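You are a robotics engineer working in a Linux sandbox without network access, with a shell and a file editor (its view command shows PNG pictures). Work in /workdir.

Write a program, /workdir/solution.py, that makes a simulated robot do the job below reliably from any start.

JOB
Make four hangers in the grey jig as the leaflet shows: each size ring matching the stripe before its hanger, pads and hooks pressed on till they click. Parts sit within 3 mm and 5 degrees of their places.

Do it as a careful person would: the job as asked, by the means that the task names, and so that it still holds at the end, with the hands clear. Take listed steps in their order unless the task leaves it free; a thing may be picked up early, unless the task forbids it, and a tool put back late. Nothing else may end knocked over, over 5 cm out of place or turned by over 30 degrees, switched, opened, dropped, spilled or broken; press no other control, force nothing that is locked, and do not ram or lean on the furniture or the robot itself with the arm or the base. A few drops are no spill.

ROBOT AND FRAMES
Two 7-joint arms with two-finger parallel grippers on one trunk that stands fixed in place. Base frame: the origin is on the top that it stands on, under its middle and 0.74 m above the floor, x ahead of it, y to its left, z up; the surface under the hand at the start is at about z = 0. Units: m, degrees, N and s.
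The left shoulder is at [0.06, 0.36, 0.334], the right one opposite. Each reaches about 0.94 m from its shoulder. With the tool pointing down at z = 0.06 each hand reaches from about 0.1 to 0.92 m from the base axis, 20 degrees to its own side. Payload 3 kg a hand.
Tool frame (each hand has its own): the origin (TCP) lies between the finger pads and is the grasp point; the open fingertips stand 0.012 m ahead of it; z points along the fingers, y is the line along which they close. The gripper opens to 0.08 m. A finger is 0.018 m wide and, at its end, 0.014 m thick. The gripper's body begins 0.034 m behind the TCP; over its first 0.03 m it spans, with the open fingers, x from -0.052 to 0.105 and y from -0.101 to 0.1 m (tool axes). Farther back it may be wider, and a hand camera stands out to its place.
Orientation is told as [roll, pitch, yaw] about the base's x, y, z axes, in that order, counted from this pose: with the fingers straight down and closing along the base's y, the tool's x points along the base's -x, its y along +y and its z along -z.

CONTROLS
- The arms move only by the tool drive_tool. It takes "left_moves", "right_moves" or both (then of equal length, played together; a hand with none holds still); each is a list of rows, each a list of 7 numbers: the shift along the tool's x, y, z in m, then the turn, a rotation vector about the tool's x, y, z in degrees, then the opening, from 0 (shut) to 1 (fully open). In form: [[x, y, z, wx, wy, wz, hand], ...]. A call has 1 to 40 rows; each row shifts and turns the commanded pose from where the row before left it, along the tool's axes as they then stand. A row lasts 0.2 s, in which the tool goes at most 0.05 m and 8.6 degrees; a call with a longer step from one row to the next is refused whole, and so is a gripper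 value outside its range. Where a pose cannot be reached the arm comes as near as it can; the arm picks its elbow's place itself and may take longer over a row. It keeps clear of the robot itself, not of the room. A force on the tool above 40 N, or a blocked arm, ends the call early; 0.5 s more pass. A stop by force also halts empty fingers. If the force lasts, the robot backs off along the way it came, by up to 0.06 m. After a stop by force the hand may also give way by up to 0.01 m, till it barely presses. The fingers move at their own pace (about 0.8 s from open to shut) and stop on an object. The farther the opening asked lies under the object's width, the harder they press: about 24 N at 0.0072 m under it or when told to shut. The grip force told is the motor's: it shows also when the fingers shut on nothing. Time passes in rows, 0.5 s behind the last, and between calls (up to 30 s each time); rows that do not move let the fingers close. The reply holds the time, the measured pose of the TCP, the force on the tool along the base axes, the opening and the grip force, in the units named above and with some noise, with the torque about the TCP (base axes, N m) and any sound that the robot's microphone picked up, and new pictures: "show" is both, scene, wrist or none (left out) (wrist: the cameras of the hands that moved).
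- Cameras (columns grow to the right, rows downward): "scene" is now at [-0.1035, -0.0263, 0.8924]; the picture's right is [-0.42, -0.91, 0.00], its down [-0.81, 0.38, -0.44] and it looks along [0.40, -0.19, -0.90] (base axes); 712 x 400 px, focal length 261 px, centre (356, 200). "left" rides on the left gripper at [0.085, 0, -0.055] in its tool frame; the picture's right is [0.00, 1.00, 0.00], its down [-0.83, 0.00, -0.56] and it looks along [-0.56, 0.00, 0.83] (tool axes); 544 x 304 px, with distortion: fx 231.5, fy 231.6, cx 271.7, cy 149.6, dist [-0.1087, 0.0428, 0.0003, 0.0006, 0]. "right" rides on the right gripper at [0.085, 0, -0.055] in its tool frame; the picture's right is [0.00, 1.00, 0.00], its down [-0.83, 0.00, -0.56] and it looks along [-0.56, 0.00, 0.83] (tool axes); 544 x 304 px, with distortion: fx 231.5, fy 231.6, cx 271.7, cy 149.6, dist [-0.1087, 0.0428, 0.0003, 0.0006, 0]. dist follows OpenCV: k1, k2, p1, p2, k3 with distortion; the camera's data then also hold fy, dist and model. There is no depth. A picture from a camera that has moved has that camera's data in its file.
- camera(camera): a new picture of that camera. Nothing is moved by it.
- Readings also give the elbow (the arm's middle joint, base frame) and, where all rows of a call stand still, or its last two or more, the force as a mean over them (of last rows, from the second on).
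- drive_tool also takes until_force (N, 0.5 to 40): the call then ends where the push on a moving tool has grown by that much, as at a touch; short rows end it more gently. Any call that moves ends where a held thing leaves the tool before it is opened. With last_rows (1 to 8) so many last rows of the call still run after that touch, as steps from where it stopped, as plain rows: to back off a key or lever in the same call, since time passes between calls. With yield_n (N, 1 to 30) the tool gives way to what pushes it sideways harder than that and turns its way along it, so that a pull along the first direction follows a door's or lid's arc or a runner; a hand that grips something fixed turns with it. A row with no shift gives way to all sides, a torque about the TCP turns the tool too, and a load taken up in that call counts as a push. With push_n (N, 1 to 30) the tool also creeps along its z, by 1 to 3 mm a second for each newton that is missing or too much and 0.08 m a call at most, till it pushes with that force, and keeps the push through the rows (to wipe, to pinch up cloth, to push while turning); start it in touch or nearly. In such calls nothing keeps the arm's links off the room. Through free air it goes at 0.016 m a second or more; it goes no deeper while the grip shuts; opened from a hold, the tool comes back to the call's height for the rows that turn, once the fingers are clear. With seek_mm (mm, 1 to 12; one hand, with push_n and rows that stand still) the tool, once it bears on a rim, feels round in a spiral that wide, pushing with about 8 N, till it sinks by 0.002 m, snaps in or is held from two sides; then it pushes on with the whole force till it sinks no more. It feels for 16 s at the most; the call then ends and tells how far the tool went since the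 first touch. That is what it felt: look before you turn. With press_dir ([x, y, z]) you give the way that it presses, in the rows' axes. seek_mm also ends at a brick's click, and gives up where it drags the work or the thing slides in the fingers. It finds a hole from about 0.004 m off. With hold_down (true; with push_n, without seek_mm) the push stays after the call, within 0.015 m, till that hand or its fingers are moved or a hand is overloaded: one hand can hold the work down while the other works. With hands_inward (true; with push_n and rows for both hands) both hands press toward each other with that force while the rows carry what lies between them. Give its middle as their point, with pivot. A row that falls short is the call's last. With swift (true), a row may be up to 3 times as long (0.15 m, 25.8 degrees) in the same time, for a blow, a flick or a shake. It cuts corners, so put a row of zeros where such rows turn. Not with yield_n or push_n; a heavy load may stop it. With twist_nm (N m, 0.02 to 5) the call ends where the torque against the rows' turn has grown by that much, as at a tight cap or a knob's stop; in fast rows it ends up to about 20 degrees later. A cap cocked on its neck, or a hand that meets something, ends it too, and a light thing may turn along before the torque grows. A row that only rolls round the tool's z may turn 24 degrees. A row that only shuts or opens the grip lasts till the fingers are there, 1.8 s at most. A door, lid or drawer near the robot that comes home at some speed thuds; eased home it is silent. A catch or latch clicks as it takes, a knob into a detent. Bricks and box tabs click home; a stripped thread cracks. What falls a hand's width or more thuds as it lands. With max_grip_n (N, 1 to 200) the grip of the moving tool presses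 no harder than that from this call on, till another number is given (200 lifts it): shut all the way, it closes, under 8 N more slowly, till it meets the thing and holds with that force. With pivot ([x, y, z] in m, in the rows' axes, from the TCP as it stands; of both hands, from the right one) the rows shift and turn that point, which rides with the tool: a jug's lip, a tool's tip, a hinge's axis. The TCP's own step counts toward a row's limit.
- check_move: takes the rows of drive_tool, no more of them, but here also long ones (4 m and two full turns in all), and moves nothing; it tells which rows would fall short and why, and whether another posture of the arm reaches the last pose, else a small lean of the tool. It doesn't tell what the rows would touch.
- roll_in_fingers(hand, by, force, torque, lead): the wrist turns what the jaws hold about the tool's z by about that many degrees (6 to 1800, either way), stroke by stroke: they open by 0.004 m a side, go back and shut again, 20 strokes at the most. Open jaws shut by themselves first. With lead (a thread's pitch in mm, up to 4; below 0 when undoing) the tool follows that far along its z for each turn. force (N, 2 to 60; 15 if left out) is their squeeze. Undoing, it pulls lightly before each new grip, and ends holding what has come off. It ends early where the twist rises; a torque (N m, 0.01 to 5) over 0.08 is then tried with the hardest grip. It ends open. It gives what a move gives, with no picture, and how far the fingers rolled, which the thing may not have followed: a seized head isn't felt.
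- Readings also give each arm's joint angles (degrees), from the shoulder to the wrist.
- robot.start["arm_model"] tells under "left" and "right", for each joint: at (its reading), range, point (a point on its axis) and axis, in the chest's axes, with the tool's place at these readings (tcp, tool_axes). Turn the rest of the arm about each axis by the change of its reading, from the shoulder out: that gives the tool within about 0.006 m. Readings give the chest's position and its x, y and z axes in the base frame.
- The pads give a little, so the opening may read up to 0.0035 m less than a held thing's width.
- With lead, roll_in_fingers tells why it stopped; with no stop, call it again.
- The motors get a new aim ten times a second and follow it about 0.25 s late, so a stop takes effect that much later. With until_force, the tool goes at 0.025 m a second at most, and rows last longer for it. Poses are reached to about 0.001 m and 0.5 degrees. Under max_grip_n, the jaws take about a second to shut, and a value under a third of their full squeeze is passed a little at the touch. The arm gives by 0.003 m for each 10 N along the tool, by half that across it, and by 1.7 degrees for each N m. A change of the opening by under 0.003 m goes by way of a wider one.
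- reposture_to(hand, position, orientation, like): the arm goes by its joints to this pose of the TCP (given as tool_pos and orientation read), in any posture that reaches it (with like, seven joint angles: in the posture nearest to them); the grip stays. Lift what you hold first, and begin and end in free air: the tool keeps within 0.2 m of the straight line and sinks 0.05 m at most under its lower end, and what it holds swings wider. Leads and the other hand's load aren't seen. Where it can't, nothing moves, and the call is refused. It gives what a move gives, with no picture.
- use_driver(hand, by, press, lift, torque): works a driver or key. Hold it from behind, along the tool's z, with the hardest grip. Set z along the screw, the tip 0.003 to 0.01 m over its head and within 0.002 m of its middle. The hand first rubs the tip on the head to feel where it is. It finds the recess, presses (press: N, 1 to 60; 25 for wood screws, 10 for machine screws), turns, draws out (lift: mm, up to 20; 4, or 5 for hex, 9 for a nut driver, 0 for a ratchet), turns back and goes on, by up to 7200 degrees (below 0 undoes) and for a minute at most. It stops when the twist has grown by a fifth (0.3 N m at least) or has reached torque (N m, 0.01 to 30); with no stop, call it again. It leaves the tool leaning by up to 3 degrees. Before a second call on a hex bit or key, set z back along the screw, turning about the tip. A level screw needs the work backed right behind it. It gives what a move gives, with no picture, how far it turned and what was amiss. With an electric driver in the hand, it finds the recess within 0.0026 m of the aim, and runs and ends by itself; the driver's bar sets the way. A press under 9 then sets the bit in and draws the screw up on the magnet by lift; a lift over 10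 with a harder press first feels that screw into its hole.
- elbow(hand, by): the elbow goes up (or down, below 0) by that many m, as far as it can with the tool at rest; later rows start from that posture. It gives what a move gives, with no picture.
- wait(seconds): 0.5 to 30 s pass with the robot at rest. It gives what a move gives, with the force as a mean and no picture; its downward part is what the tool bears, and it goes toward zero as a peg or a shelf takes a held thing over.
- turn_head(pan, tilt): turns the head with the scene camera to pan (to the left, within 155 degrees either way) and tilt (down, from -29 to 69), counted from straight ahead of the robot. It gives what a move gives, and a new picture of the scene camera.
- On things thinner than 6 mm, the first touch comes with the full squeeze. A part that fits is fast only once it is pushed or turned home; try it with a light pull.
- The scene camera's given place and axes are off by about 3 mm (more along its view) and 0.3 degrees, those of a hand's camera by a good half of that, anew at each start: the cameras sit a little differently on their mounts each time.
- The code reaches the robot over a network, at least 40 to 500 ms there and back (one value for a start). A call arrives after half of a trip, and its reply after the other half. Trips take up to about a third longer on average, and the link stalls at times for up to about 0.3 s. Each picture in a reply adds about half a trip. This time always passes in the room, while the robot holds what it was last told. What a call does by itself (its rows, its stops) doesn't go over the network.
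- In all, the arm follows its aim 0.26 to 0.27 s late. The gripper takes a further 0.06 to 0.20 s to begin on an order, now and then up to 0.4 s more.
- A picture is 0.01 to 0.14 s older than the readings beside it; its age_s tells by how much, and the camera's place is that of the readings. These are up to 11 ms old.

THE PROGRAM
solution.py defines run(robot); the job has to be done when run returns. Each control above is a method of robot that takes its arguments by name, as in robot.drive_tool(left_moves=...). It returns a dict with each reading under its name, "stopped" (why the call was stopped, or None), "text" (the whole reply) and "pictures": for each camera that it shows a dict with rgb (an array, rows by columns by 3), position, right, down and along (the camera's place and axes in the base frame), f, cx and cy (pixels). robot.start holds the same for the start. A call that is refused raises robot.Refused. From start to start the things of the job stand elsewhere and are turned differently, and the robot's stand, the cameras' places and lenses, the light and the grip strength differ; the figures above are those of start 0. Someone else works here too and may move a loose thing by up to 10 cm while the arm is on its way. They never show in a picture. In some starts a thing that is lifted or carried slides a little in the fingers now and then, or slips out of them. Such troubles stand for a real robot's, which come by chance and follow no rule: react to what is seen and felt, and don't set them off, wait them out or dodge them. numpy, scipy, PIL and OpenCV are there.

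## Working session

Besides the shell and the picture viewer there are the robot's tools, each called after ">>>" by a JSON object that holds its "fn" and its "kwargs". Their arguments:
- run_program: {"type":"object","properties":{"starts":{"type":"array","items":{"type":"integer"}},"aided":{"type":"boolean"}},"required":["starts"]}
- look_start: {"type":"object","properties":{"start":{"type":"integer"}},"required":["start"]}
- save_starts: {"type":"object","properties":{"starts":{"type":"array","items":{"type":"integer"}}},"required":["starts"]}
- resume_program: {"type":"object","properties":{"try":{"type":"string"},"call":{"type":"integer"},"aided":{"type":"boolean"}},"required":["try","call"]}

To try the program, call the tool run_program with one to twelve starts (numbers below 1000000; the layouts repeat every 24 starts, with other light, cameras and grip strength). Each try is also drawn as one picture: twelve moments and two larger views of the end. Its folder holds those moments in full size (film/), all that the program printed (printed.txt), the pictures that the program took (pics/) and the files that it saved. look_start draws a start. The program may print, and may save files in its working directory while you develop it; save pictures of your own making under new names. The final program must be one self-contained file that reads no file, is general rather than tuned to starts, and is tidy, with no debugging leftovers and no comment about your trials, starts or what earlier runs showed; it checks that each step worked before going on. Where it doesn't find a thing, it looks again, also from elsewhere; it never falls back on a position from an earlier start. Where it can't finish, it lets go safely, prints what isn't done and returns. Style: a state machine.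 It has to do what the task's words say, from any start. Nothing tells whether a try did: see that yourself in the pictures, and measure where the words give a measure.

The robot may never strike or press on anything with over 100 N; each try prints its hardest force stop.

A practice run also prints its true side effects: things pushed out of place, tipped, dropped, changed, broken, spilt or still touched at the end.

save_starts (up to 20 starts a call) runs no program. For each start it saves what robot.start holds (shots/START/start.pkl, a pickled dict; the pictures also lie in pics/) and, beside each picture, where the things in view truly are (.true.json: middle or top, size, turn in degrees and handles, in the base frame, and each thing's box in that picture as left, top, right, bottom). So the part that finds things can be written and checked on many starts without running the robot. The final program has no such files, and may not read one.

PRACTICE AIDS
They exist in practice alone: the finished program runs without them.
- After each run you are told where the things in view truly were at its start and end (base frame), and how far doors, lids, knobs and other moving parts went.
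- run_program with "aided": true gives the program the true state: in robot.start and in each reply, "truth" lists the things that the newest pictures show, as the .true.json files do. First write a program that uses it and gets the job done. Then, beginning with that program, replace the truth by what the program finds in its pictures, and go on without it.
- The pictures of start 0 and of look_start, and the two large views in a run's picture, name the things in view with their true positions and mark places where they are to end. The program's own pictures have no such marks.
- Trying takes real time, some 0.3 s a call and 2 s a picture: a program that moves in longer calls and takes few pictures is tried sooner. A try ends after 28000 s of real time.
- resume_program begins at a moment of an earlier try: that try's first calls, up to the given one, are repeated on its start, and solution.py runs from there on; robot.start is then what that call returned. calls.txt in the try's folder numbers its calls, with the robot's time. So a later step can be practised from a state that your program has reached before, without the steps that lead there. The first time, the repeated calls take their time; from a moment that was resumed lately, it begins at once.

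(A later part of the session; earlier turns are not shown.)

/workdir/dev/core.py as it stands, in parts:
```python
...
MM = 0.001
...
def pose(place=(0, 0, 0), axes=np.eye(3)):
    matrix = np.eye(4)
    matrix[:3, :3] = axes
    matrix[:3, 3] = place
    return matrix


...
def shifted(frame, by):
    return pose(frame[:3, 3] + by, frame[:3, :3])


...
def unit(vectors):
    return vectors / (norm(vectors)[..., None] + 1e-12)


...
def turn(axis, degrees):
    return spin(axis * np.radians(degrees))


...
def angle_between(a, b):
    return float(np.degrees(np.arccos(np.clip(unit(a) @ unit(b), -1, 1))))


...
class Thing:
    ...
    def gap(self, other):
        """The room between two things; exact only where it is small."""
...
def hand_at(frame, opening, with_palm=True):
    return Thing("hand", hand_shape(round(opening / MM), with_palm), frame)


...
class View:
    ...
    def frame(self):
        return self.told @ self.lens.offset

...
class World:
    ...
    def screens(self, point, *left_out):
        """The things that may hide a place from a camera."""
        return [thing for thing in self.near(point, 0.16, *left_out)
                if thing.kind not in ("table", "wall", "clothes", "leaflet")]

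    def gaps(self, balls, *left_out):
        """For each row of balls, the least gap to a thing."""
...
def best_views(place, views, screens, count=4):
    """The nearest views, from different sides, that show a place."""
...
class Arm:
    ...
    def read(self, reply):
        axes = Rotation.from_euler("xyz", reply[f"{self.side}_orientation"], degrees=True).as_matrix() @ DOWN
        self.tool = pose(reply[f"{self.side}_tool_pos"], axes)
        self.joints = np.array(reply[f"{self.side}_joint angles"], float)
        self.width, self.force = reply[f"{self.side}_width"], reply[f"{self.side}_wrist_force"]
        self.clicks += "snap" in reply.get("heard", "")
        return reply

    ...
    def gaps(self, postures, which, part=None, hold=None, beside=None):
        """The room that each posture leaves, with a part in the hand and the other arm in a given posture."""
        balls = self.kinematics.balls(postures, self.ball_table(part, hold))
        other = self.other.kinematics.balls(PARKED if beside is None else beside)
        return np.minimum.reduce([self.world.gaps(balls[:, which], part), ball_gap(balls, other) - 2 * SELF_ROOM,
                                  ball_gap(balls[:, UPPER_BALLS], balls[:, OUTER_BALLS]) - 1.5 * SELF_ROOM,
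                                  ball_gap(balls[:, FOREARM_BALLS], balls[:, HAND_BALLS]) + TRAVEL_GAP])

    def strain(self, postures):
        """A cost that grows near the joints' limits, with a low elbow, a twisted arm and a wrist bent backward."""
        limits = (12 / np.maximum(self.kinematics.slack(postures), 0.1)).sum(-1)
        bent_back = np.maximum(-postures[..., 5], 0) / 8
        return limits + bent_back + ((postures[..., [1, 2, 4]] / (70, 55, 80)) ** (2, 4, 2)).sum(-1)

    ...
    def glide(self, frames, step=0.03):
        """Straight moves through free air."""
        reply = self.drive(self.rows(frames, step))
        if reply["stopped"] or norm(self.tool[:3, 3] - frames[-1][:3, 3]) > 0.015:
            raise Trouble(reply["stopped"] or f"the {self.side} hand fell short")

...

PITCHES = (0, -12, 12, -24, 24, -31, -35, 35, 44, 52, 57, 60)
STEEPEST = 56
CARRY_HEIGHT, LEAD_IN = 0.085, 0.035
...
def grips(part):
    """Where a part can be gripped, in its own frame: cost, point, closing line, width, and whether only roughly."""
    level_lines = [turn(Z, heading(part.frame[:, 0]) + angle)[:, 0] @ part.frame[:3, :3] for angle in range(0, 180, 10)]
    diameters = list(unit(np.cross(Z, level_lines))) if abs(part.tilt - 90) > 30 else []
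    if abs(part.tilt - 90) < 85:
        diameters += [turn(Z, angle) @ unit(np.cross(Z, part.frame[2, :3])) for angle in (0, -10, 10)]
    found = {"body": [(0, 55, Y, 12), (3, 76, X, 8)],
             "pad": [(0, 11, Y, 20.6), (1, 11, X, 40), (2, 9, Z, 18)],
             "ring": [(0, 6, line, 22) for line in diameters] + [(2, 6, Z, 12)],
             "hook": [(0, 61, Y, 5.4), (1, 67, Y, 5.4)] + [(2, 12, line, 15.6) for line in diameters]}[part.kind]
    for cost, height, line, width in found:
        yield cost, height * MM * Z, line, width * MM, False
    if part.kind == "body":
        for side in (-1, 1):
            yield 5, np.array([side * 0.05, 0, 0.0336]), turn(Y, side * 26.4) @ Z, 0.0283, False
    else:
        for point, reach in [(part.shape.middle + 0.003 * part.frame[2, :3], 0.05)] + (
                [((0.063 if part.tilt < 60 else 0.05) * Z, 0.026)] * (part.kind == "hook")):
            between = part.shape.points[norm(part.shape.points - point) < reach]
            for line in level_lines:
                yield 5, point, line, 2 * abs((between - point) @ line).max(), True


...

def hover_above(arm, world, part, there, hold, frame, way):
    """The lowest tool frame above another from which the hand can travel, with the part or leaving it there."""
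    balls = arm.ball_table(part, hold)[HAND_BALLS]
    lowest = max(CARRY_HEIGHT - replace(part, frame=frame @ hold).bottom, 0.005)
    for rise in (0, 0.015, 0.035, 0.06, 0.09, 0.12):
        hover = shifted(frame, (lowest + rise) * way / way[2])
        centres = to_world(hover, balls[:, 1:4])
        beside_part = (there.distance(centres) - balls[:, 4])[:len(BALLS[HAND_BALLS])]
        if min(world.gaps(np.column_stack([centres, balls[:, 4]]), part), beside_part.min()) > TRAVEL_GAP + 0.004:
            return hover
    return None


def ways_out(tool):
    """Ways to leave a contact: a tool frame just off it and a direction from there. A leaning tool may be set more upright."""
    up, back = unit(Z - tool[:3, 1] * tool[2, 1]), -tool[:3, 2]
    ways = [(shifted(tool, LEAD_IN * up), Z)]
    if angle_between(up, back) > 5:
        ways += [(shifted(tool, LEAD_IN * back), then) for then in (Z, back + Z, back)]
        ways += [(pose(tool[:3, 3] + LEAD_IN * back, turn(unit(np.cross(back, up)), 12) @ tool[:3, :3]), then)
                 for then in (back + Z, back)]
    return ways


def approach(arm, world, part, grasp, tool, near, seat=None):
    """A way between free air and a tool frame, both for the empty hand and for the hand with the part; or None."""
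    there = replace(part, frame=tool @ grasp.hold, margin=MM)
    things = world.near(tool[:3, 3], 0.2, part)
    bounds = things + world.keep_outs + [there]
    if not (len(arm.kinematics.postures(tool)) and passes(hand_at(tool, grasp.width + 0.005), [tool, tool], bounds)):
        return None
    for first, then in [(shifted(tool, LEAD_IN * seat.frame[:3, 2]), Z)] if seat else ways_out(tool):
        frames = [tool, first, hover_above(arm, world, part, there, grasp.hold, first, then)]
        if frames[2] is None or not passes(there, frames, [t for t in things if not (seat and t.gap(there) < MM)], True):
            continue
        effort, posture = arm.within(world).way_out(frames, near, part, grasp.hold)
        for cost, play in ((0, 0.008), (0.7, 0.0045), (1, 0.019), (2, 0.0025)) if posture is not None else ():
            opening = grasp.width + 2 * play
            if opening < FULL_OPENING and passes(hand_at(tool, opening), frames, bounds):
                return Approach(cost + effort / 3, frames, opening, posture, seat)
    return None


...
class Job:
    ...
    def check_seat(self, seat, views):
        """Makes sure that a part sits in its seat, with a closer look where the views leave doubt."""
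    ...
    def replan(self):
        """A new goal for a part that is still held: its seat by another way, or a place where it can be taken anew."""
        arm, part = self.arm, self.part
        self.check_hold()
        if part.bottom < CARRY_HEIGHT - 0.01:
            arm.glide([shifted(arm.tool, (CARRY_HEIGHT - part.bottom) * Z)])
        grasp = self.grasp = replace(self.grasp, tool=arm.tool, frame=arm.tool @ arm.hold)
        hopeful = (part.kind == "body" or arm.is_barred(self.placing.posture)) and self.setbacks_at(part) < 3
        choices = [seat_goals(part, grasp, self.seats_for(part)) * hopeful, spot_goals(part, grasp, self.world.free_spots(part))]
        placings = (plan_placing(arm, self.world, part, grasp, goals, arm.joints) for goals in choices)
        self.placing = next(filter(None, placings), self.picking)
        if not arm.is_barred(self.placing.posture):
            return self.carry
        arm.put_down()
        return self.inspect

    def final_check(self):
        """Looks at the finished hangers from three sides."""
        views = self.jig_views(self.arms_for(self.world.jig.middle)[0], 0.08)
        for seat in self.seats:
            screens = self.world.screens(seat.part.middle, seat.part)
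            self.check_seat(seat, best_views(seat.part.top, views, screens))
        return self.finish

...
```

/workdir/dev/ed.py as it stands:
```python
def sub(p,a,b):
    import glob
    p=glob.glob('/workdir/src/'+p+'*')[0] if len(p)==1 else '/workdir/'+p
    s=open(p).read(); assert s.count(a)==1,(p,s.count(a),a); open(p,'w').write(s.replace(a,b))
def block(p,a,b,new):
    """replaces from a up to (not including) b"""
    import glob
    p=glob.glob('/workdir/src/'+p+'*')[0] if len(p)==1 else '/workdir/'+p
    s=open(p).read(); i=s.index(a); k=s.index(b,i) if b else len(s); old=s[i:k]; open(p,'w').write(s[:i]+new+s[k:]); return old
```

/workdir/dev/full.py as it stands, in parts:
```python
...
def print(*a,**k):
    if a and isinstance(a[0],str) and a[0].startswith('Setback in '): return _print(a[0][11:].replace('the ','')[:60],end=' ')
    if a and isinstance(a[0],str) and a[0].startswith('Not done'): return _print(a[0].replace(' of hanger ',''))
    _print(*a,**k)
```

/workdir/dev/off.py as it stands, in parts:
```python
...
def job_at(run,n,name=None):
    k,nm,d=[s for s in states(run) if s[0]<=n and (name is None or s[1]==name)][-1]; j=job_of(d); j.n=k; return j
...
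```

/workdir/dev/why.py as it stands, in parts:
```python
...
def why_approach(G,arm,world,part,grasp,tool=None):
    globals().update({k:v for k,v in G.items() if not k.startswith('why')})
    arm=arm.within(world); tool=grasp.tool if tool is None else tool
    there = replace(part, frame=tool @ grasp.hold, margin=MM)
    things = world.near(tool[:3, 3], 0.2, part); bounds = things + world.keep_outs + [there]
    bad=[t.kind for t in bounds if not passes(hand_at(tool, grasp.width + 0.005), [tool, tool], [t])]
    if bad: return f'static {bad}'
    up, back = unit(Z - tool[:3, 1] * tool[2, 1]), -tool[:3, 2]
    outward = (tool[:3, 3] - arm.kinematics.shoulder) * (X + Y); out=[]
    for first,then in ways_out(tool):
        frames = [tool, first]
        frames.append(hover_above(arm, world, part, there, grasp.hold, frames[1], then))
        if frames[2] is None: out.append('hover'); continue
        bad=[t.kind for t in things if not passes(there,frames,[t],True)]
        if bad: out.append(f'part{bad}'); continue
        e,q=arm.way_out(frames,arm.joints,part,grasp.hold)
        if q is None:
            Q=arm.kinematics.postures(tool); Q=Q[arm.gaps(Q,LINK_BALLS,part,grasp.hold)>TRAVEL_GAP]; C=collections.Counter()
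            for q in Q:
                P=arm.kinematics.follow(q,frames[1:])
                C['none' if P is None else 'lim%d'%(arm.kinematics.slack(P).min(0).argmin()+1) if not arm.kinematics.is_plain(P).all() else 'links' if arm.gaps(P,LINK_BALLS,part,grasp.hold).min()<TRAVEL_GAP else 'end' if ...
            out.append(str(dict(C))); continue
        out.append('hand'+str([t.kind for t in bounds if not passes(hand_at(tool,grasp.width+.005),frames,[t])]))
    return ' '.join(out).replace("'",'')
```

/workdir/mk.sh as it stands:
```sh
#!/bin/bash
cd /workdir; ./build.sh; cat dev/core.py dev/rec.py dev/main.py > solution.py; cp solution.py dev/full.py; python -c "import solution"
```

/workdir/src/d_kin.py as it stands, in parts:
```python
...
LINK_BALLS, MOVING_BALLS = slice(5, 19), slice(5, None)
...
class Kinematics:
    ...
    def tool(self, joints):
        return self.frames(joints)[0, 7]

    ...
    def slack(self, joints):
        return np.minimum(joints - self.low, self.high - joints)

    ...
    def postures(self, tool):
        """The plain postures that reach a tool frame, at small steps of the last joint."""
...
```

View /workdir/v/a.png

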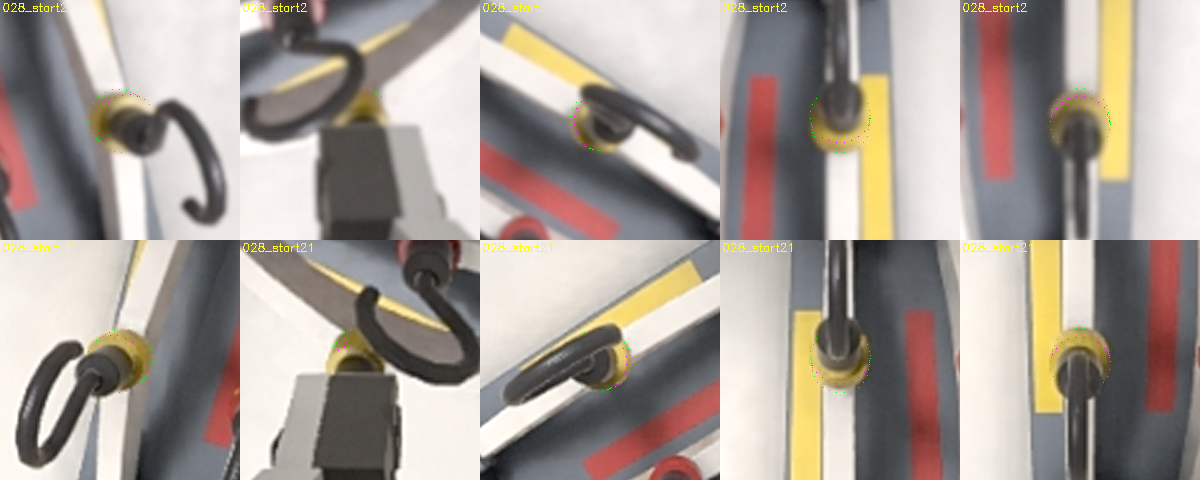

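```bash
cd /workdir/dev && export OMP_NUM_THREADS=1 OPENBLAS_NUM_THREADS=1 && cat > q11.py <<'E'
from off import *
j=job_at('028_start7',464,'plan'); p=j.part; w=j.world; a=j.arms[0]; K=a.kinematics; print(K.low,K.high)
u=unit((p.middle-K.shoulder)*(1,1,0))
def T(r,z,th):
    zz=-u*np.sin(np.radians(th))-Z*np.cos(np.radians(th)); xx=u*np.cos(np.radians(th))-Z*np.sin(np.radians(th))
    return pose(K.shoulder*(1,1,0)+r*MM*u+z*MM*Z,np.column_stack([xx,np.cross(zz,xx),zz]))
K.low=K.low-10*(np.arange(7)==5)
for r,z,th in ((127,17,31),(122,17,35),(124,17,33),(137,17,31),(127,27,31),(127,17,26),(145,47,19),(145,47,16),(155,40,12),(160,100,12),(160,100,0),(180,100,0)):
    t=T(r,z,th); Q=K.postures(t); Q=Q[a.gaps(Q,LINK_BALLS)>0.0] if len(Q) else Q; Q=Q[Q[:,4]<0]; Q=Q[np.argsort(Q[:,4])]
    print(r,z,th,'keep',round(hand_at(t,.027).gap(w.keep_outs[0])*1e3),[(int(q[4]),int(q[5])) for q in Q[::max(1,len(Q)//7)]])
E
python q11.py
```

```text
[-164.  -99. -164.    6. -164.  -33. -209.] [164.  99. 164. 174. 164. 179. 119.]
127 17 31 keep 1 [(-160, -27), (-155, -28), (-150, -29), (-144, -30), (-139, -32), (-133, -34), (-128, -37)]
122 17 35 keep 0 [(-160, -31), (-154, -32), (-149, -33), (-144, -34), (-138, -36), (-133, -38), (-77, 71)]
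124 17 33 keep 0 [(-160, -29), (-155, -30), (-149, -31), (-144, -32), (-139, -34), (-133, -36), (-127, -39), (-78, 69)]
137 17 31 keep 11 [(-160, -29), (-154, -30), (-149, -31), (-144, -32), (-138, -34), (-133, -36), (-127, -39), (-78, 66)]
127 27 31 keep 1 [(-160, -29), (-157, -29), (-153, -30), (-150, -30), (-146, -31), (-143, -32), (-139, -33), (-136, -35), (-132, -36), (-128, -38)]
127 17 26 keep -5 [(-161, -22), (-156, -23), (-150, -23), (-145, -24), (-140, -25), (-135, -27), (-129, -29), (-123, -31), (-117, -35)]
145 47 19 keep 4 [(-160, -22), (-155, -22), (-150, -23), (-145, -24), (-140, -25), (-135, -26), (-129, -28), (-124, -31), (-118, -35)]
145 47 16 keep 1 [(-160, -19), (-154, -19), (-147, -20), (-141, -21), (-134, -23), (-127, -25), (-119, -28), (-111, -34)]
155 40 12 keep 7 [(-160, -14), (-153, -15), (-145, -15), (-137, -16), (-128, -18), (-119, -20), (-109, -25)]
160 100 12 keep 12 [(-160, -26), (-159, -26), (-157, -27), (-156, -27), (-154, -27), (-153, -27), (-151, -28)]
160 100 0 keep 1 []
180 100 0 keep 20 []
```

```bash
cd /workdir/dev && export OMP_NUM_THREADS=1 OPENBLAS_NUM_THREADS=1 && cat > q11.py <<'E'
from off import *
j=job_at('028_start7',464,'plan'); p=j.part; w=j.world; a=j.arms[0]; K=a.kinematics
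K.is_plain=lambda q:K.slack(q).min(-1)>2.5
w.parts=[q for q in w.parts if q.fitted]
for az in (-60,-20,20,60):
  u=turn(Z,az)[:,0]
  def T(r,z,th,s):
    zz=-u*np.sin(np.radians(th))-Z*np.cos(np.radians(th)); xx=s*(u*np.cos(np.radians(th))-Z*np.sin(np.radians(th)))
    return pose(K.shoulder*(1,1,0)+r*MM*u+z*MM*Z,np.column_stack([xx,np.cross(zz,xx),zz]))
  for r,z,th,s in ((127,17,31,1),(122,17,35,1),(125,17,52,-1),(111,16,60,-1),(100,15,66,-1)):
    t=T(r,z,th,s); Q=K.postures(t); Q=Q[Q[:,5]>0]
    if not len(Q): print(az,r,z,th,'none'); continue
    g=a.gaps(Q,LINK_BALLS); o=np.argsort(-g.round(3)+a.strain(Q)*1e-5)[0]
    print(az,r,z,th,'keep',round(hand_at(t,.027).gap(w.keep_outs[0])*1e3),Q[o].round(),g[o].round(3),a.strain(Q[o]).round())
E
python q11.py
```

```text
-60 127 17 31 none
-60 122 17 35 keep 0 [ -44.   56.   63.  170.  -78.   72. -131.] 0.023 7.0
-60 125 17 52 keep 1 [ 52.  20.   6. 165.  -4.  47.   3.] -0.01 2.0
-60 111 16 60 keep 2 [ 58.  25.   2. 162.  -1.  54.   1.] -0.013 2.0
-60 100 15 66 keep 2 [ 58.  29.   2. 159.  -1.  58.   1.] -0.016 2.0
-20 127 17 31 none
-20 122 17 35 keep 0 [ -91.   70.   63.  170.  -84.   86. -129.] 0.028 8.0
-20 125 17 52 keep 1 [ 17.  20.   2. 165.  -1.  47.   1.] 0.002 2.0
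-20 111 16 60 keep 2 [ 18.  25.   2. 162.  -1.  54.   1.] -0.014 2.0
-20 100 15 66 keep 2 [ 18.  29.   2. 159.  -1.  58.   1.] -0.023 2.0
20 127 17 31 none
20 122 17 35 keep 0 [-131.   70.   63.  170.  -84.   86. -129.] 0.028 8.0
20 125 17 52 keep 1 [ -7.  20. -10. 165.   7.  47.  -5.] 0.035 2.0
20 111 16 60 keep 2 [-18.  25.  -2. 162.   1.  54.  -1.] 0.025 2.0
20 100 15 66 keep 2 [-18.  29.  -2. 159.   1.  58.  -1.] 0.012 2.0
60 127 17 31 none
60 122 17 35 keep 0 [   9.  -70. -117.  170.  -84.   86. -129.] 0.028 27.0
60 125 17 52 keep 1 [-47.  20. -10. 165.   7.  47.  -5.] 0.041 2.0
60 111 16 60 keep 2 [-53.  25.  -5. 162.   4.  54.  -3.] 0.025 2.0
60 100 15 66 keep 2 [-54.  29.  -5. 159.   4.  58.  -3.] 0.012 2.0
```

```bash
cd /workdir/dev && export OMP_NUM_THREADS=1 OPENBLAS_NUM_THREADS=1 && ls /tmp/w*.pkl | wc -l && cat mock.py | head -30 && head -12 data.py | cut -c1-200 && python - <<'E'
from ed import *
sub('n','-31, -35,','-31, -33, -35,')
sub('n','''def hover_above(arm, world, part, there, hold, frame, way):''','''def hover_above(arm, world, part, there, hold, frame, way, height):''')
sub('n','lowest = max(CARRY_HEIGHT - ','lowest = max(height - ')
block('n','def ways_out','def approach(','''def ways_out(tool):
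    """Ways to leave a contact: a tool frame just off it, a direction from there, and the height to take the part to.

    A leaning tool may be set more upright on the way and stay low, which eases a wrist that is bent far back.
    """
    up, back = unit(Z - tool[:3, 1] * tool[2, 1]), -tool[:3, 2]
    yield shifted(tool, LEAD_IN * up), Z, CARRY_HEIGHT
    if angle_between(up, back) > 5:
        for then in (Z, back + Z, back):
            yield shifted(tool, LEAD_IN * back), then, CARRY_HEIGHT
        for height in (CARRY_HEIGHT, 0):
            yield pose(tool[:3, 3] + LEAD_IN * back, turn(unit(np.cross(back, up)), 12) @ tool[:3, :3]), back, height


''')
sub('n','for first, then in [(shifted(tool, LEAD_IN * seat.frame[:3, 2]), Z)] if seat','for first, *onward in [(shifted(tool, LEAD_IN * seat.frame[:3, 2]), Z, CARRY_HEIGHT)] if seat')
sub('n','grasp.hold, first, then)]','grasp.hold, first, *onward)]')
sub('n','''                yield 5, point, line, 2 * abs((between - point) @ line).max(), True''','''                width = 2 * abs((between - point) @ line).max()
                yield 3 + width / 0.01, point, line, width, True''')
sub('z','''        if part.bottom < CARRY_HEIGHT - 0.01:
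            arm.glide([shifted(arm.tool, (CARRY_HEIGHT - part.bottom) * Z)])
''','')
sub('z','''"""Looks at the finished hangers from three sides."""''','''"""Looks at the finished hangers from three sides. The rings are not looked at again, as the hooks lock them in."""''')
sub('z','''            screens = self.world.screens(seat.part.middle, seat.part)
            self.check_seat(seat, best_views(seat.part.top, views, screens))''','''            if seat.part.kind != "ring":
                self.check_seat(seat, best_views(seat.part.top, views, self.world.screens(seat.part.middle, seat.part)))''')
s=open('why.py').read().replace('for first,then in ways_out','for first,*then in ways_out').replace('frames[1], then)','frames[1], *then)'); open('why.py','w').write(s)
E
cd .. && ./mk.sh && cd dev && python q9.py
```

```text
13
from core import *
import pickle,time
np.set_printoptions(precision=3,suppress=True,linewidth=170)
JY=[-.16,.14,-.16,-.16,-.16,.04,-.06,.14,-.06,.04,-.06,.04,.04,.14,.04,.14,-.06,.14,.14,-.16,.14,.14,.04,-.06]
class Mock:
    class Refused(Exception): pass
    def __init__(s,n):
        s.start=pickle.load(open(f'/workdir/shots/{n%24}/start.pkl','rb')); s.K={h:Kinematics(h,s.start) for h in('left','right')}
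        s.q={h:np.array(s.start[h+'_joint angles']) for h in s.K}; s.w={h:.08 for h in s.K}; s.t=0; s.n=0
    def reply(s):
        r={'stopped':None}; s.n+=1
        for h in s.K:
            T=s.K[h].tool(s.q[h]); r.update({h+'_tool_pos':T[:3,3],h+'_orientation':Rotation.from_matrix(T[:3,:3]@DOWN).as_euler('xyz',degrees=True),h+'_joint angles':s.q[h],h+'_width':s.w[h],h+'_wrist_force':[0,0,0]})
        return r
    def reposture_to(s,hand,position,orientation,like):
        s.t+=1.2+abs(s.q[hand]-like).max()/42; s.q[hand]=np.array(like); return s.reply()
def setup(n):
    robot=Mock(n); world=World([k.shoulder for k in robot.K.values()]); arms=[Arm(robot,h,robot.K[h],world) for h in robot.K]
    arms[0].other,arms[1].other=arms[::-1]; world.set_jig(pose((.334,JY[n%24],0)))
    return robot,world,arms
from core import *
import pickle,glob,time,os
np.set_printoptions(precision=3,suppress=True,linewidth=170)
SH=[(.06,.36,.334),(.06,-.36,.334)]
def load_view(f,lenses):
    d=pickle.load(open(f,'rb')); d['rgb']=cv2.imdecode(d['png'],1); c=d['cam']
    v=View(d,lenses.setdefault(c,Lens())); v.d=d; v.side=c; v.n=int(f[-8:-4])
    if c!='scene':
        v.tool=v.told@inverse(CAMERA_MOUNT); v.blockers.append(hand_at(v.tool,d['read'][c+'_width'],False))
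    return v
def load(run):
    lenses={}; return {int(f[-8:-4]):load_view(f,lenses) for f in sorted(glob.glob(f'/workdir/runs/{run}/p0*.pkl'))}
028_start4 right w45 r1 [-7.  0. 11.] lean[31, 19, 31] [   7.   25.  -38.  156. -156.  -24.  -42.] ('STAGE', array([ 0.26, -0.69, -0.  ]), 0) 8s
028_start6 inspect hook 8s
028_start7 left w22 r1 [-8.  0. 14.] lean[31, 19, 31] [-42.  23.  29. 156. 156. -24.  29.] ('STAGE', array([ 0.199,  0.65 , -0.   ]), 0) 6s
028_start20 inspect hook 3s
028_start23 right w71 r1 [3. 0. 7.] lean[24, 24, 33] [ 56.  12. -40. 148. 118.   0. -99.] ('STAGE', array([ 0.265, -0.57 ,  0.011]), 96) 5s
```

```bash
cd /workdir; ls; wc -l src/*.py; cat mk.sh build.sh; ls runs 2>/dev/null | tail -20
```

```text
build.sh
dev
mk.sh
mont.py
pics
runs
shots
solution.py
src
src_022
src_027
start0
t2.py
tools_truth.py
v
    18 src/a_head.py
   209 src/b_geom.py
   105 src/c_shapes.py
   125 src/d_kin.py
    98 src/e_view.py
    97 src/f_world.py
    99 src/g_fit.py
   102 src/h_station.py
   355 src/i_parts.py
   311 src/m_arm.py
   286 src/n_plan.py
   355 src/z_job.py
  2160 total
#!/bin/bash
cd /workdir; ./build.sh; cat dev/core.py dev/rec.py dev/main.py > solution.py; cp solution.py dev/full.py; python -c "import solution"
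#!/bin/bash
# build.sh -> dev/core.py (library)
cd /workdir; cat src/[a-z]_*.py > dev/core.py
024_start3
025_start3
026_start0
026_start2
026_start20
026_start21
026_start4
026_start5
026_start6
026_start7
027_start0
027_start5
028_start19
028_start2
028_start20
028_start21
028_start23
028_start4
028_start6
028_start7
```

```bash
cd /workdir; cat src/z_job.py
```

```text
# ------------------------------------------------------------------------------------------------------- the job

@dataclass
class Fitting:
    """How a kind of part goes into its seat: how deep, the force of a touch, and the pushes to try till it clicks."""
    depth: float
    touch: float
    presses: tuple = ()


FITTINGS = {"body": Fitting(0.011, 5), "pad": Fitting(0.015, 4, (15, 19, 24, 29)),
            "ring": Fitting(0.024, 3), "hook": Fitting(0.012, 3, (15, 19, 24))}
SURVEY_PLACES = ((-0.13, 0.1), (0.09, 0.1), (0.09, 0.3), (0.09, 0.5), (-0.13, 0.5), (-0.13, 0.3))
MOST_SETBACKS, MOST_SEARCHES = 60, 3


def leaflet_seats(jig, colours):
    """All seats in the leaflet's order: bodies, pads, rings, hooks. Hanger 1 is the farthest."""
    hangers = list(enumerate(zip(JIG_SLOTS[::-1], colours[::-1]), 1))
    return [Seat(f"{kind} of hanger {number}", (kind, colour if kind == "ring" else ""), jig @ slot @ place)
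            for kind, places in (("body", [pose()]), ("pad", PAD_SEATS), ("ring", [RING_SEAT]), ("hook", [HOOK_SEAT]))
            for number, (slot, colour) in hangers for place in places]


class Job:
    """The state machine. Each state is a method that returns the next state; a Trouble leads to the state recover."""

    def __init__(self, robot):
        self.robot = robot
        models = {side: Kinematics(side, robot.start) for side in ("left", "right")}
        self.world = World([model.shoulder for model in models.values()])
        self.arms = [Arm(robot, side, model, self.world) for side, model in models.items()]
        self.arms[0].other, self.arms[1].other = self.arms[::-1]
        self.seats, self.setbacks, self.tried_grasps, self.searches = [], [], [], 0
        self.part = self.arm = self.grasp = self.picking = self.placing = None

    def run(self, state):
        while state:
            try:
                state = state()
            except Trouble as trouble:
                print(f"Setback in {state.__name__}: {trouble}")
                self.setbacks.append(self.part.middle if self.part else np.zeros(3))
                state = self.recover if len(self.setbacks) < MOST_SETBACKS else self.finish

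    # What the states share.

    @property
    def due_seats(self):
        """The open seats of the leaflet's first unfinished step."""
        empty = [seat for seat in self.seats if not seat.part]
        return [seat for seat in empty if seat.name[0] == empty[0].name[0]]

    def seats_for(self, part):
        return [seat for seat in self.due_seats if seat.name == part.name]

    def setbacks_at(self, part):
        return sum(1 for place in self.setbacks if norm(place - part.middle) < 0.02)

    def arms_for(self, place):
        return sorted(self.arms, key=lambda arm: abs(norm((place - arm.kinematics.shoulder)[:2]) - 0.4))

    def jig_views(self, arm, height):
        """An arm's pictures of the jig from three sides."""
        arm.other.park()
        target, side = to_world(self.world.jig.frame, height * Z), np.sign(arm.kinematics.shoulder[1])
        return [view for yaw in (-90, -170, -10)
                for view in arm.view(target, (0.23, 0.3), yaws=side * yaw + np.array([0, -20, 20]), pitches=(15, 25, 34))]

    def table_views(self):
        """Each arm's pictures of the jig and of its own half of the table; from other sides with each search."""
        views, jig = [], self.world.jig.frame
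        for arm, side in zip(self.arms, (1, -1)):
            views += self.jig_views(arm, STRIPE_Z)
            yaws = side * (np.array([0, -30, 30]) + (0, -70, 70)[self.searches % 3])
            for x, y in SURVEY_PLACES:
                tries = (arm.view(to_world(jig, (x + ahead, side * y, 0)), (0.3,), yaws=yaws, pitches=(34, 45)[:1 + (x < 0)])
                         for ahead in (0, 0.04, 0.08))
                views += next(filter(None, tries), [])
        return views

    def close_view(self, part, views):
        """One more picture of a part, from another side than the given ones."""
        for arm in self.arms_for(part.middle):
            arm.other.park()
            found = arm.view(part.middle, (0.19, 0.23, 0.27), unlike=views, hidden_by=self.world.screens(part.middle, part))
            if found:
                return found
        return []

    def goals(self, make_goals, places):
        """The goals of the chosen part for any grasp. They cost more for a grasp like one that has failed."""
        def goals_for(grasp):
            failures = sum(norm(bad.point - grasp.point) < 0.01 and np.trace(bad.tool[:3, :3].T @ grasp.tool[:3, :3]) > 2.9
                           for bad in self.tried_grasps)
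            return [(cost + 2 * failures, tool, seat) for cost, tool, seat in make_goals(self.part, grasp, places)]
        return goals_for

    def check_hold(self):
        """Makes sure that the part is still in the fingers, and takes note if it has swung or slid far there."""
        arm, part = self.arm, self.part
        part.frame = arm.tool @ arm.hold
        if arm.width < 0.002:
            raise Trouble(f"the {part.kind} slipped out of the fingers")
        slid = arm.grip_has_changed
        if slid or arm.width < 0.009:
            slides = np.arange(0, part.shape.radius / 3, 0.003) if slid else [0]
            arm.take(part, inverse(arm.tool) @ seen_in_hand(part, arm.tool, arm.look(), slides).frame)
        if slid:
            raise Trouble(f"the {part.kind} slid in the fingers")

    def check_seat(self, seat, views):
        """Makes sure that a part sits in its seat, with a closer look where the views leave doubt."""
        if presence(seat.part, views, self.world) < 0.45:
            views = self.close_view(seat.part, [])
            views += self.close_view(seat.part, views)
            if views and max(presence(seat.part, [view], self.world) for view in views) < 0.33:
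                self.part, seat.part, self.part.fitted = seat.part, None, False
                raise Trouble(f"the {seat.label} is not in its place")

    def go_in(self, way):
        """From free air to just above a contact."""
        arm, frames = self.arm, way.frames[1::-1]
        path = arm.kinematics.follow(arm.joints, frames)
        if path is None or arm.gaps(path, LINK_BALLS, arm.held, arm.hold).min() < 0 or not arm.can_glide(frames):
            raise arm.bar(way.posture, "cannot reach down")
        arm.way_back = way.frames[1:]
        arm.ease_to(way.frames[1])

    @property
    def goal(self):
        """The frame that the part is to have at the end of its transfer."""
        return self.placing.frames[0] @ self.grasp.hold

    # The states.

    def find_station(self):
        pictures = itertools.chain([self.robot.start["pictures"]["scene"]],
                                   (self.robot.turn_head(pan=pan, tilt=62)["pictures"]["scene"] for pan in (0, 40, -40)),
                                   (self.robot.camera(camera=arm.side)["pictures"][arm.side] for arm in self.arms))
        found = next(filter(None, (find_jig([View(picture, Lens())]) for picture in pictures)), None)
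        if not found:
            return self.finish
        self.world.set_jig(found[0])
        self.world.room.append(Thing("wall", CLUTTER, found[0]))
        return self.survey

    def survey(self):
        """Measures the jig, the cameras and the boards, and finds the parts."""
        self.arms[0].park()
        views = self.table_views()
        found = find_jig([view for view in views if norm(view.eye - self.world.jig.middle) < 0.25])
        jig = calibrate(found[0], views) if found else None
        if jig is None:
            self.searches += 1
            raise Trouble("the jig's stripes are not clear in the pictures")
        for arm in self.arms:
            balance_colours(jig, [view for view in views if view.lens is arm.lens])
        self.world.set_jig(jig)
        self.world.boards = find_boards(jig, views)
        self.seats = leaflet_seats(jig, found[1])
        update_parts(self.world, views)
        return self.choose

    def search(self):
        """Looks over the whole table again for parts that are missing."""
        self.searches += 1
        update_parts(self.world, self.table_views())
        return self.choose

    def choose(self):
        """Takes a part for the step that is due.

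        Bodies that lean go first, as they may weigh on others; so do hooks that lie, while there is most room in the jig.
        """
        if not self.due_seats:
            return self.final_check
        parts = [part for part in self.world.parts if self.seats_for(part) and not part.fitted and self.setbacks_at(part) < 8]
        astray = self.part and self.world.missing(self.part.name) and not self.part.fitted
        if not parts or astray and not self.searches:
            return self.search if self.searches < MOST_SEARCHES else self.finish
        self.part = min(parts, key=lambda part: self.setbacks_at(part) - part.certainty
                        - (part.kind in ("body", "hook")) * min(part.tilt, 40) / 30)
        return self.inspect

    def inspect(self):
        """Looks closely at the chosen part from two sides, or from more till its pose is clear."""
        sought, views = self.part, []
        for _ in range(4):
            views += self.close_view(sought, views)
            if len(views) > 1:
                update_parts(self.world, views[-3:], sought.middle)
                near = [part for part in self.world.parts
                        if part.name == sought.name and not part.fitted and norm(part.middle - sought.middle) < 0.025]
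                sought = min(near, key=lambda part: norm(part.middle - sought.middle), default=sought)
                if near and sought.certainty > (PERHAPS if sought.kind == "body" else SURE) and (sought.tilt < 5 or len(views) > 2):
                    break
        if len(views) < 2 or sought not in self.world.parts:
            raise Trouble(f"no {sought.kind} is to be seen where it was")
        self.part = sought
        return self.plan

    def plan(self):
        """Straight into a seat if that can be done. Else the part, or what is in its way, first goes to a free spot."""
        arms, world, part = self.arms_for(self.part.middle), self.world, self.part
        to_seat = self.goals(seat_goals, self.seats_for(part))
        plan = plan_transfer(arms, world, part, to_seat)
        hindrances = [] if plan else in_the_way(arms, world, part, to_seat)[1]
        if not plan and not hindrances:
            to_spot = self.goals(spot_goals, world.free_spots(part))
            plan = plan_transfer(arms, world, part, to_spot)
            hindrances = [] if plan else in_the_way(arms, world, part, to_spot)[0]
        if plan:
            self.arm, self.grasp, self.picking, self.placing = plan
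            return self.pick
        if hindrances and self.setbacks_at(hindrances[0]) < 4:
            self.setbacks.append(part.middle)
            self.part = hindrances[0]
            return self.inspect
        raise Trouble(f"there is no way to take the {part.kind}")

    def pick(self):
        """Grips the part, after a last look at it. A rough grasp is a light one, so that the part does not shoot out."""
        arm, part, grasp = self.arm, self.part, self.grasp
        arm.other.park()
        arm.travel(self.picking.posture)
        arm.set_fingers(self.picking.opening)
        self.go_in(self.picking)
        if presence(part, [arm.look()], self.world) < 0.28 - 0.15 * self.setbacks_at(part):
            raise Trouble(f"the {part.kind} is not where it was")
        self.tried_grasps.append(grasp)
        arm.ease_to(grasp.tool)
        arm.set_fingers(0, 6 if grasp.rough else 200)
        if arm.width < 0.002 or not grasp.rough and abs(arm.width + 0.0008 - grasp.width) > 0.002:
            arm.set_fingers(self.picking.opening)
            raise Trouble(f"the fingers did not close on the {part.kind} as planned")
        error = inverse(arm.tool) @ grasp.tool
        arm.take(part, pose(error[:3, 3] * (X + Z), spin(spin_of(error) * Y)) @ grasp.hold)
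        return self.lift

    def lift(self):
        """Lifts the part gently, so that nothing comes along with it. One that is jammed aslant is first set straight."""
        arm, part, above = self.arm, self.part, self.picking.frames[1]
        if not arm.feel([above], 3) and not arm.feel([above], 1.5) or arm.load() > 2.5:
            straight = pose(part.frame[:3, 3], settled(part, self.world).frame[:3, :3]) if part.tilt < 25 else part.frame
            low = straight @ inverse(arm.hold)
            arm.feel([self.grasp.tool, low], 12)
            arm.way_back = [pose(frame[:3, 3] + (low - self.grasp.tool)[:3, 3], low[:3, :3]) for frame in arm.way_back]
            arm.feel([shifted(low, 0.025 * Z)], 8)
            if arm.load() > 2.5:
                arm.feel([low], 12)
                arm.let_go(self.picking.opening)
                raise Trouble(f"the {part.kind} is stuck")
        arm.withdraw()
        return self.carry

    def carry(self):
        self.arm.travel(self.placing.posture)
        self.check_hold()
        self.go_in(self.placing)
        self.check_hold()
        return self.insert if self.placing.seat else self.set_down

    def insert(self):
        """Lowers the part till it touches, feels for the way in if it bears on a rim, and pushes it home."""
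        arm, fitting, up = self.arm, FITTINGS[self.part.kind], self.goal[:3, 2]
        clicks = arm.clicks
        for aside in (0, 0.003, -0.003):
            home = self.goal @ inverse(arm.hold)
            start = shifted(home, (fitting.depth + 0.008) * up + aside * np.cross(home[:3, 1], up))
            down = (-up @ home[:3, :3]).tolist()
            arm.feel([start], 6)
            arm.feel([start, shifted(start, -(fitting.depth + 0.01) * up)], fitting.touch, 0.002)
            if (arm.tool - home)[:3, 3] @ up > 0.0025:
                arm.stay(3, seek_mm=5 if aside else 4, push_n=10, press_dir=down)
            is_in = (arm.tool - home)[:3, 3] @ up < 0.55 * fitting.depth
            for force in fitting.presses:
                if is_in and arm.clicks == clicks:
                    arm.stay(8, push_n=force, press_dir=down)
            if arm.clicks > clicks if fitting.presses else is_in:
                self.placing.seat.part, self.part.fitted, self.searches = self.part, True, 0
                return self.release
            arm.glide([shifted(start, 0.006 * up)], 0.005)
            self.check_hold()
        raise Trouble(f"the {self.placing.seat.label} did not go home")

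    def set_down(self):
        down = self.goal @ inverse(self.arm.hold)
        self.arm.feel([shifted(down, 0.008 * Z)], 3)
        self.arm.feel([shifted(down, -0.004 * Z)], 2, 0.0008)
        self.setbacks.append(self.grasp.point)
        return self.release

    def release(self):
        arm, part = self.arm, self.part
        part.frame = self.goal if part.fitted else settled(replace(part, frame=arm.tool @ arm.hold), self.world).frame
        arm.let_go(self.placing.opening)
        arm.withdraw()
        if part.fitted:
            self.check_seat(self.placing.seat, [arm.look()])
        return self.choose

    def recover(self):
        """Brings the hands back to free air, and takes note if a part has been lost from one."""
        arm, part = self.arm, self.part
        if arm and arm.held and arm.width < 0.002:
            part.frame = arm.tool @ arm.hold
            at_goal = norm((part.frame - self.goal)[:2, 3]) < 0.005
            part.frame = self.goal if at_goal else settled(part, self.world).frame
            arm.held = None
        for hand in self.arms:
            hand.withdraw()
        if arm and arm.held:
            return self.replan
        if part in self.world.parts and not part.fitted and self.setbacks_at(part) < 2:
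            return self.inspect
        return self.choose if self.seats else self.survey

    def replan(self):
        """A new goal for a part that is still held: its seat by another way, or a place where it can be taken anew."""
        arm, part = self.arm, self.part
        self.check_hold()
        grasp = self.grasp = replace(self.grasp, tool=arm.tool, frame=arm.tool @ arm.hold)
        hopeful = (part.kind == "body" or arm.is_barred(self.placing.posture)) and self.setbacks_at(part) < 3
        choices = [seat_goals(part, grasp, self.seats_for(part)) * hopeful, spot_goals(part, grasp, self.world.free_spots(part))]
        placings = (plan_placing(arm, self.world, part, grasp, goals, arm.joints) for goals in choices)
        self.placing = next(filter(None, placings), self.picking)
        if not arm.is_barred(self.placing.posture):
            return self.carry
        arm.put_down()
        return self.inspect

    def final_check(self):
        """Looks at the finished hangers from three sides. The rings are not looked at again, as the hooks lock them in."""
        views = self.jig_views(self.arms_for(self.world.jig.middle)[0], 0.08)
        for seat in self.seats:
            if seat.part.kind != "ring":
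                self.check_seat(seat, best_views(seat.part.top, views, self.world.screens(seat.part.middle, seat.part)))
        return self.finish

    def finish(self):
        """Sets down what is still held, clears the hands and tells what is not done."""
        for arm in self.arms:
            with suppress(Trouble):
                if arm.held:
                    arm.put_down()
                arm.withdraw()
                arm.park()
        undone = [seat.label for seat in self.seats if not seat.part] if self.seats else ["the jig was not found"]
        print("Not done: " + ", ".join(undone) if undone else "All four hangers are made.")


def run(robot):
    job = Job(robot)
    job.run(job.find_station)
```

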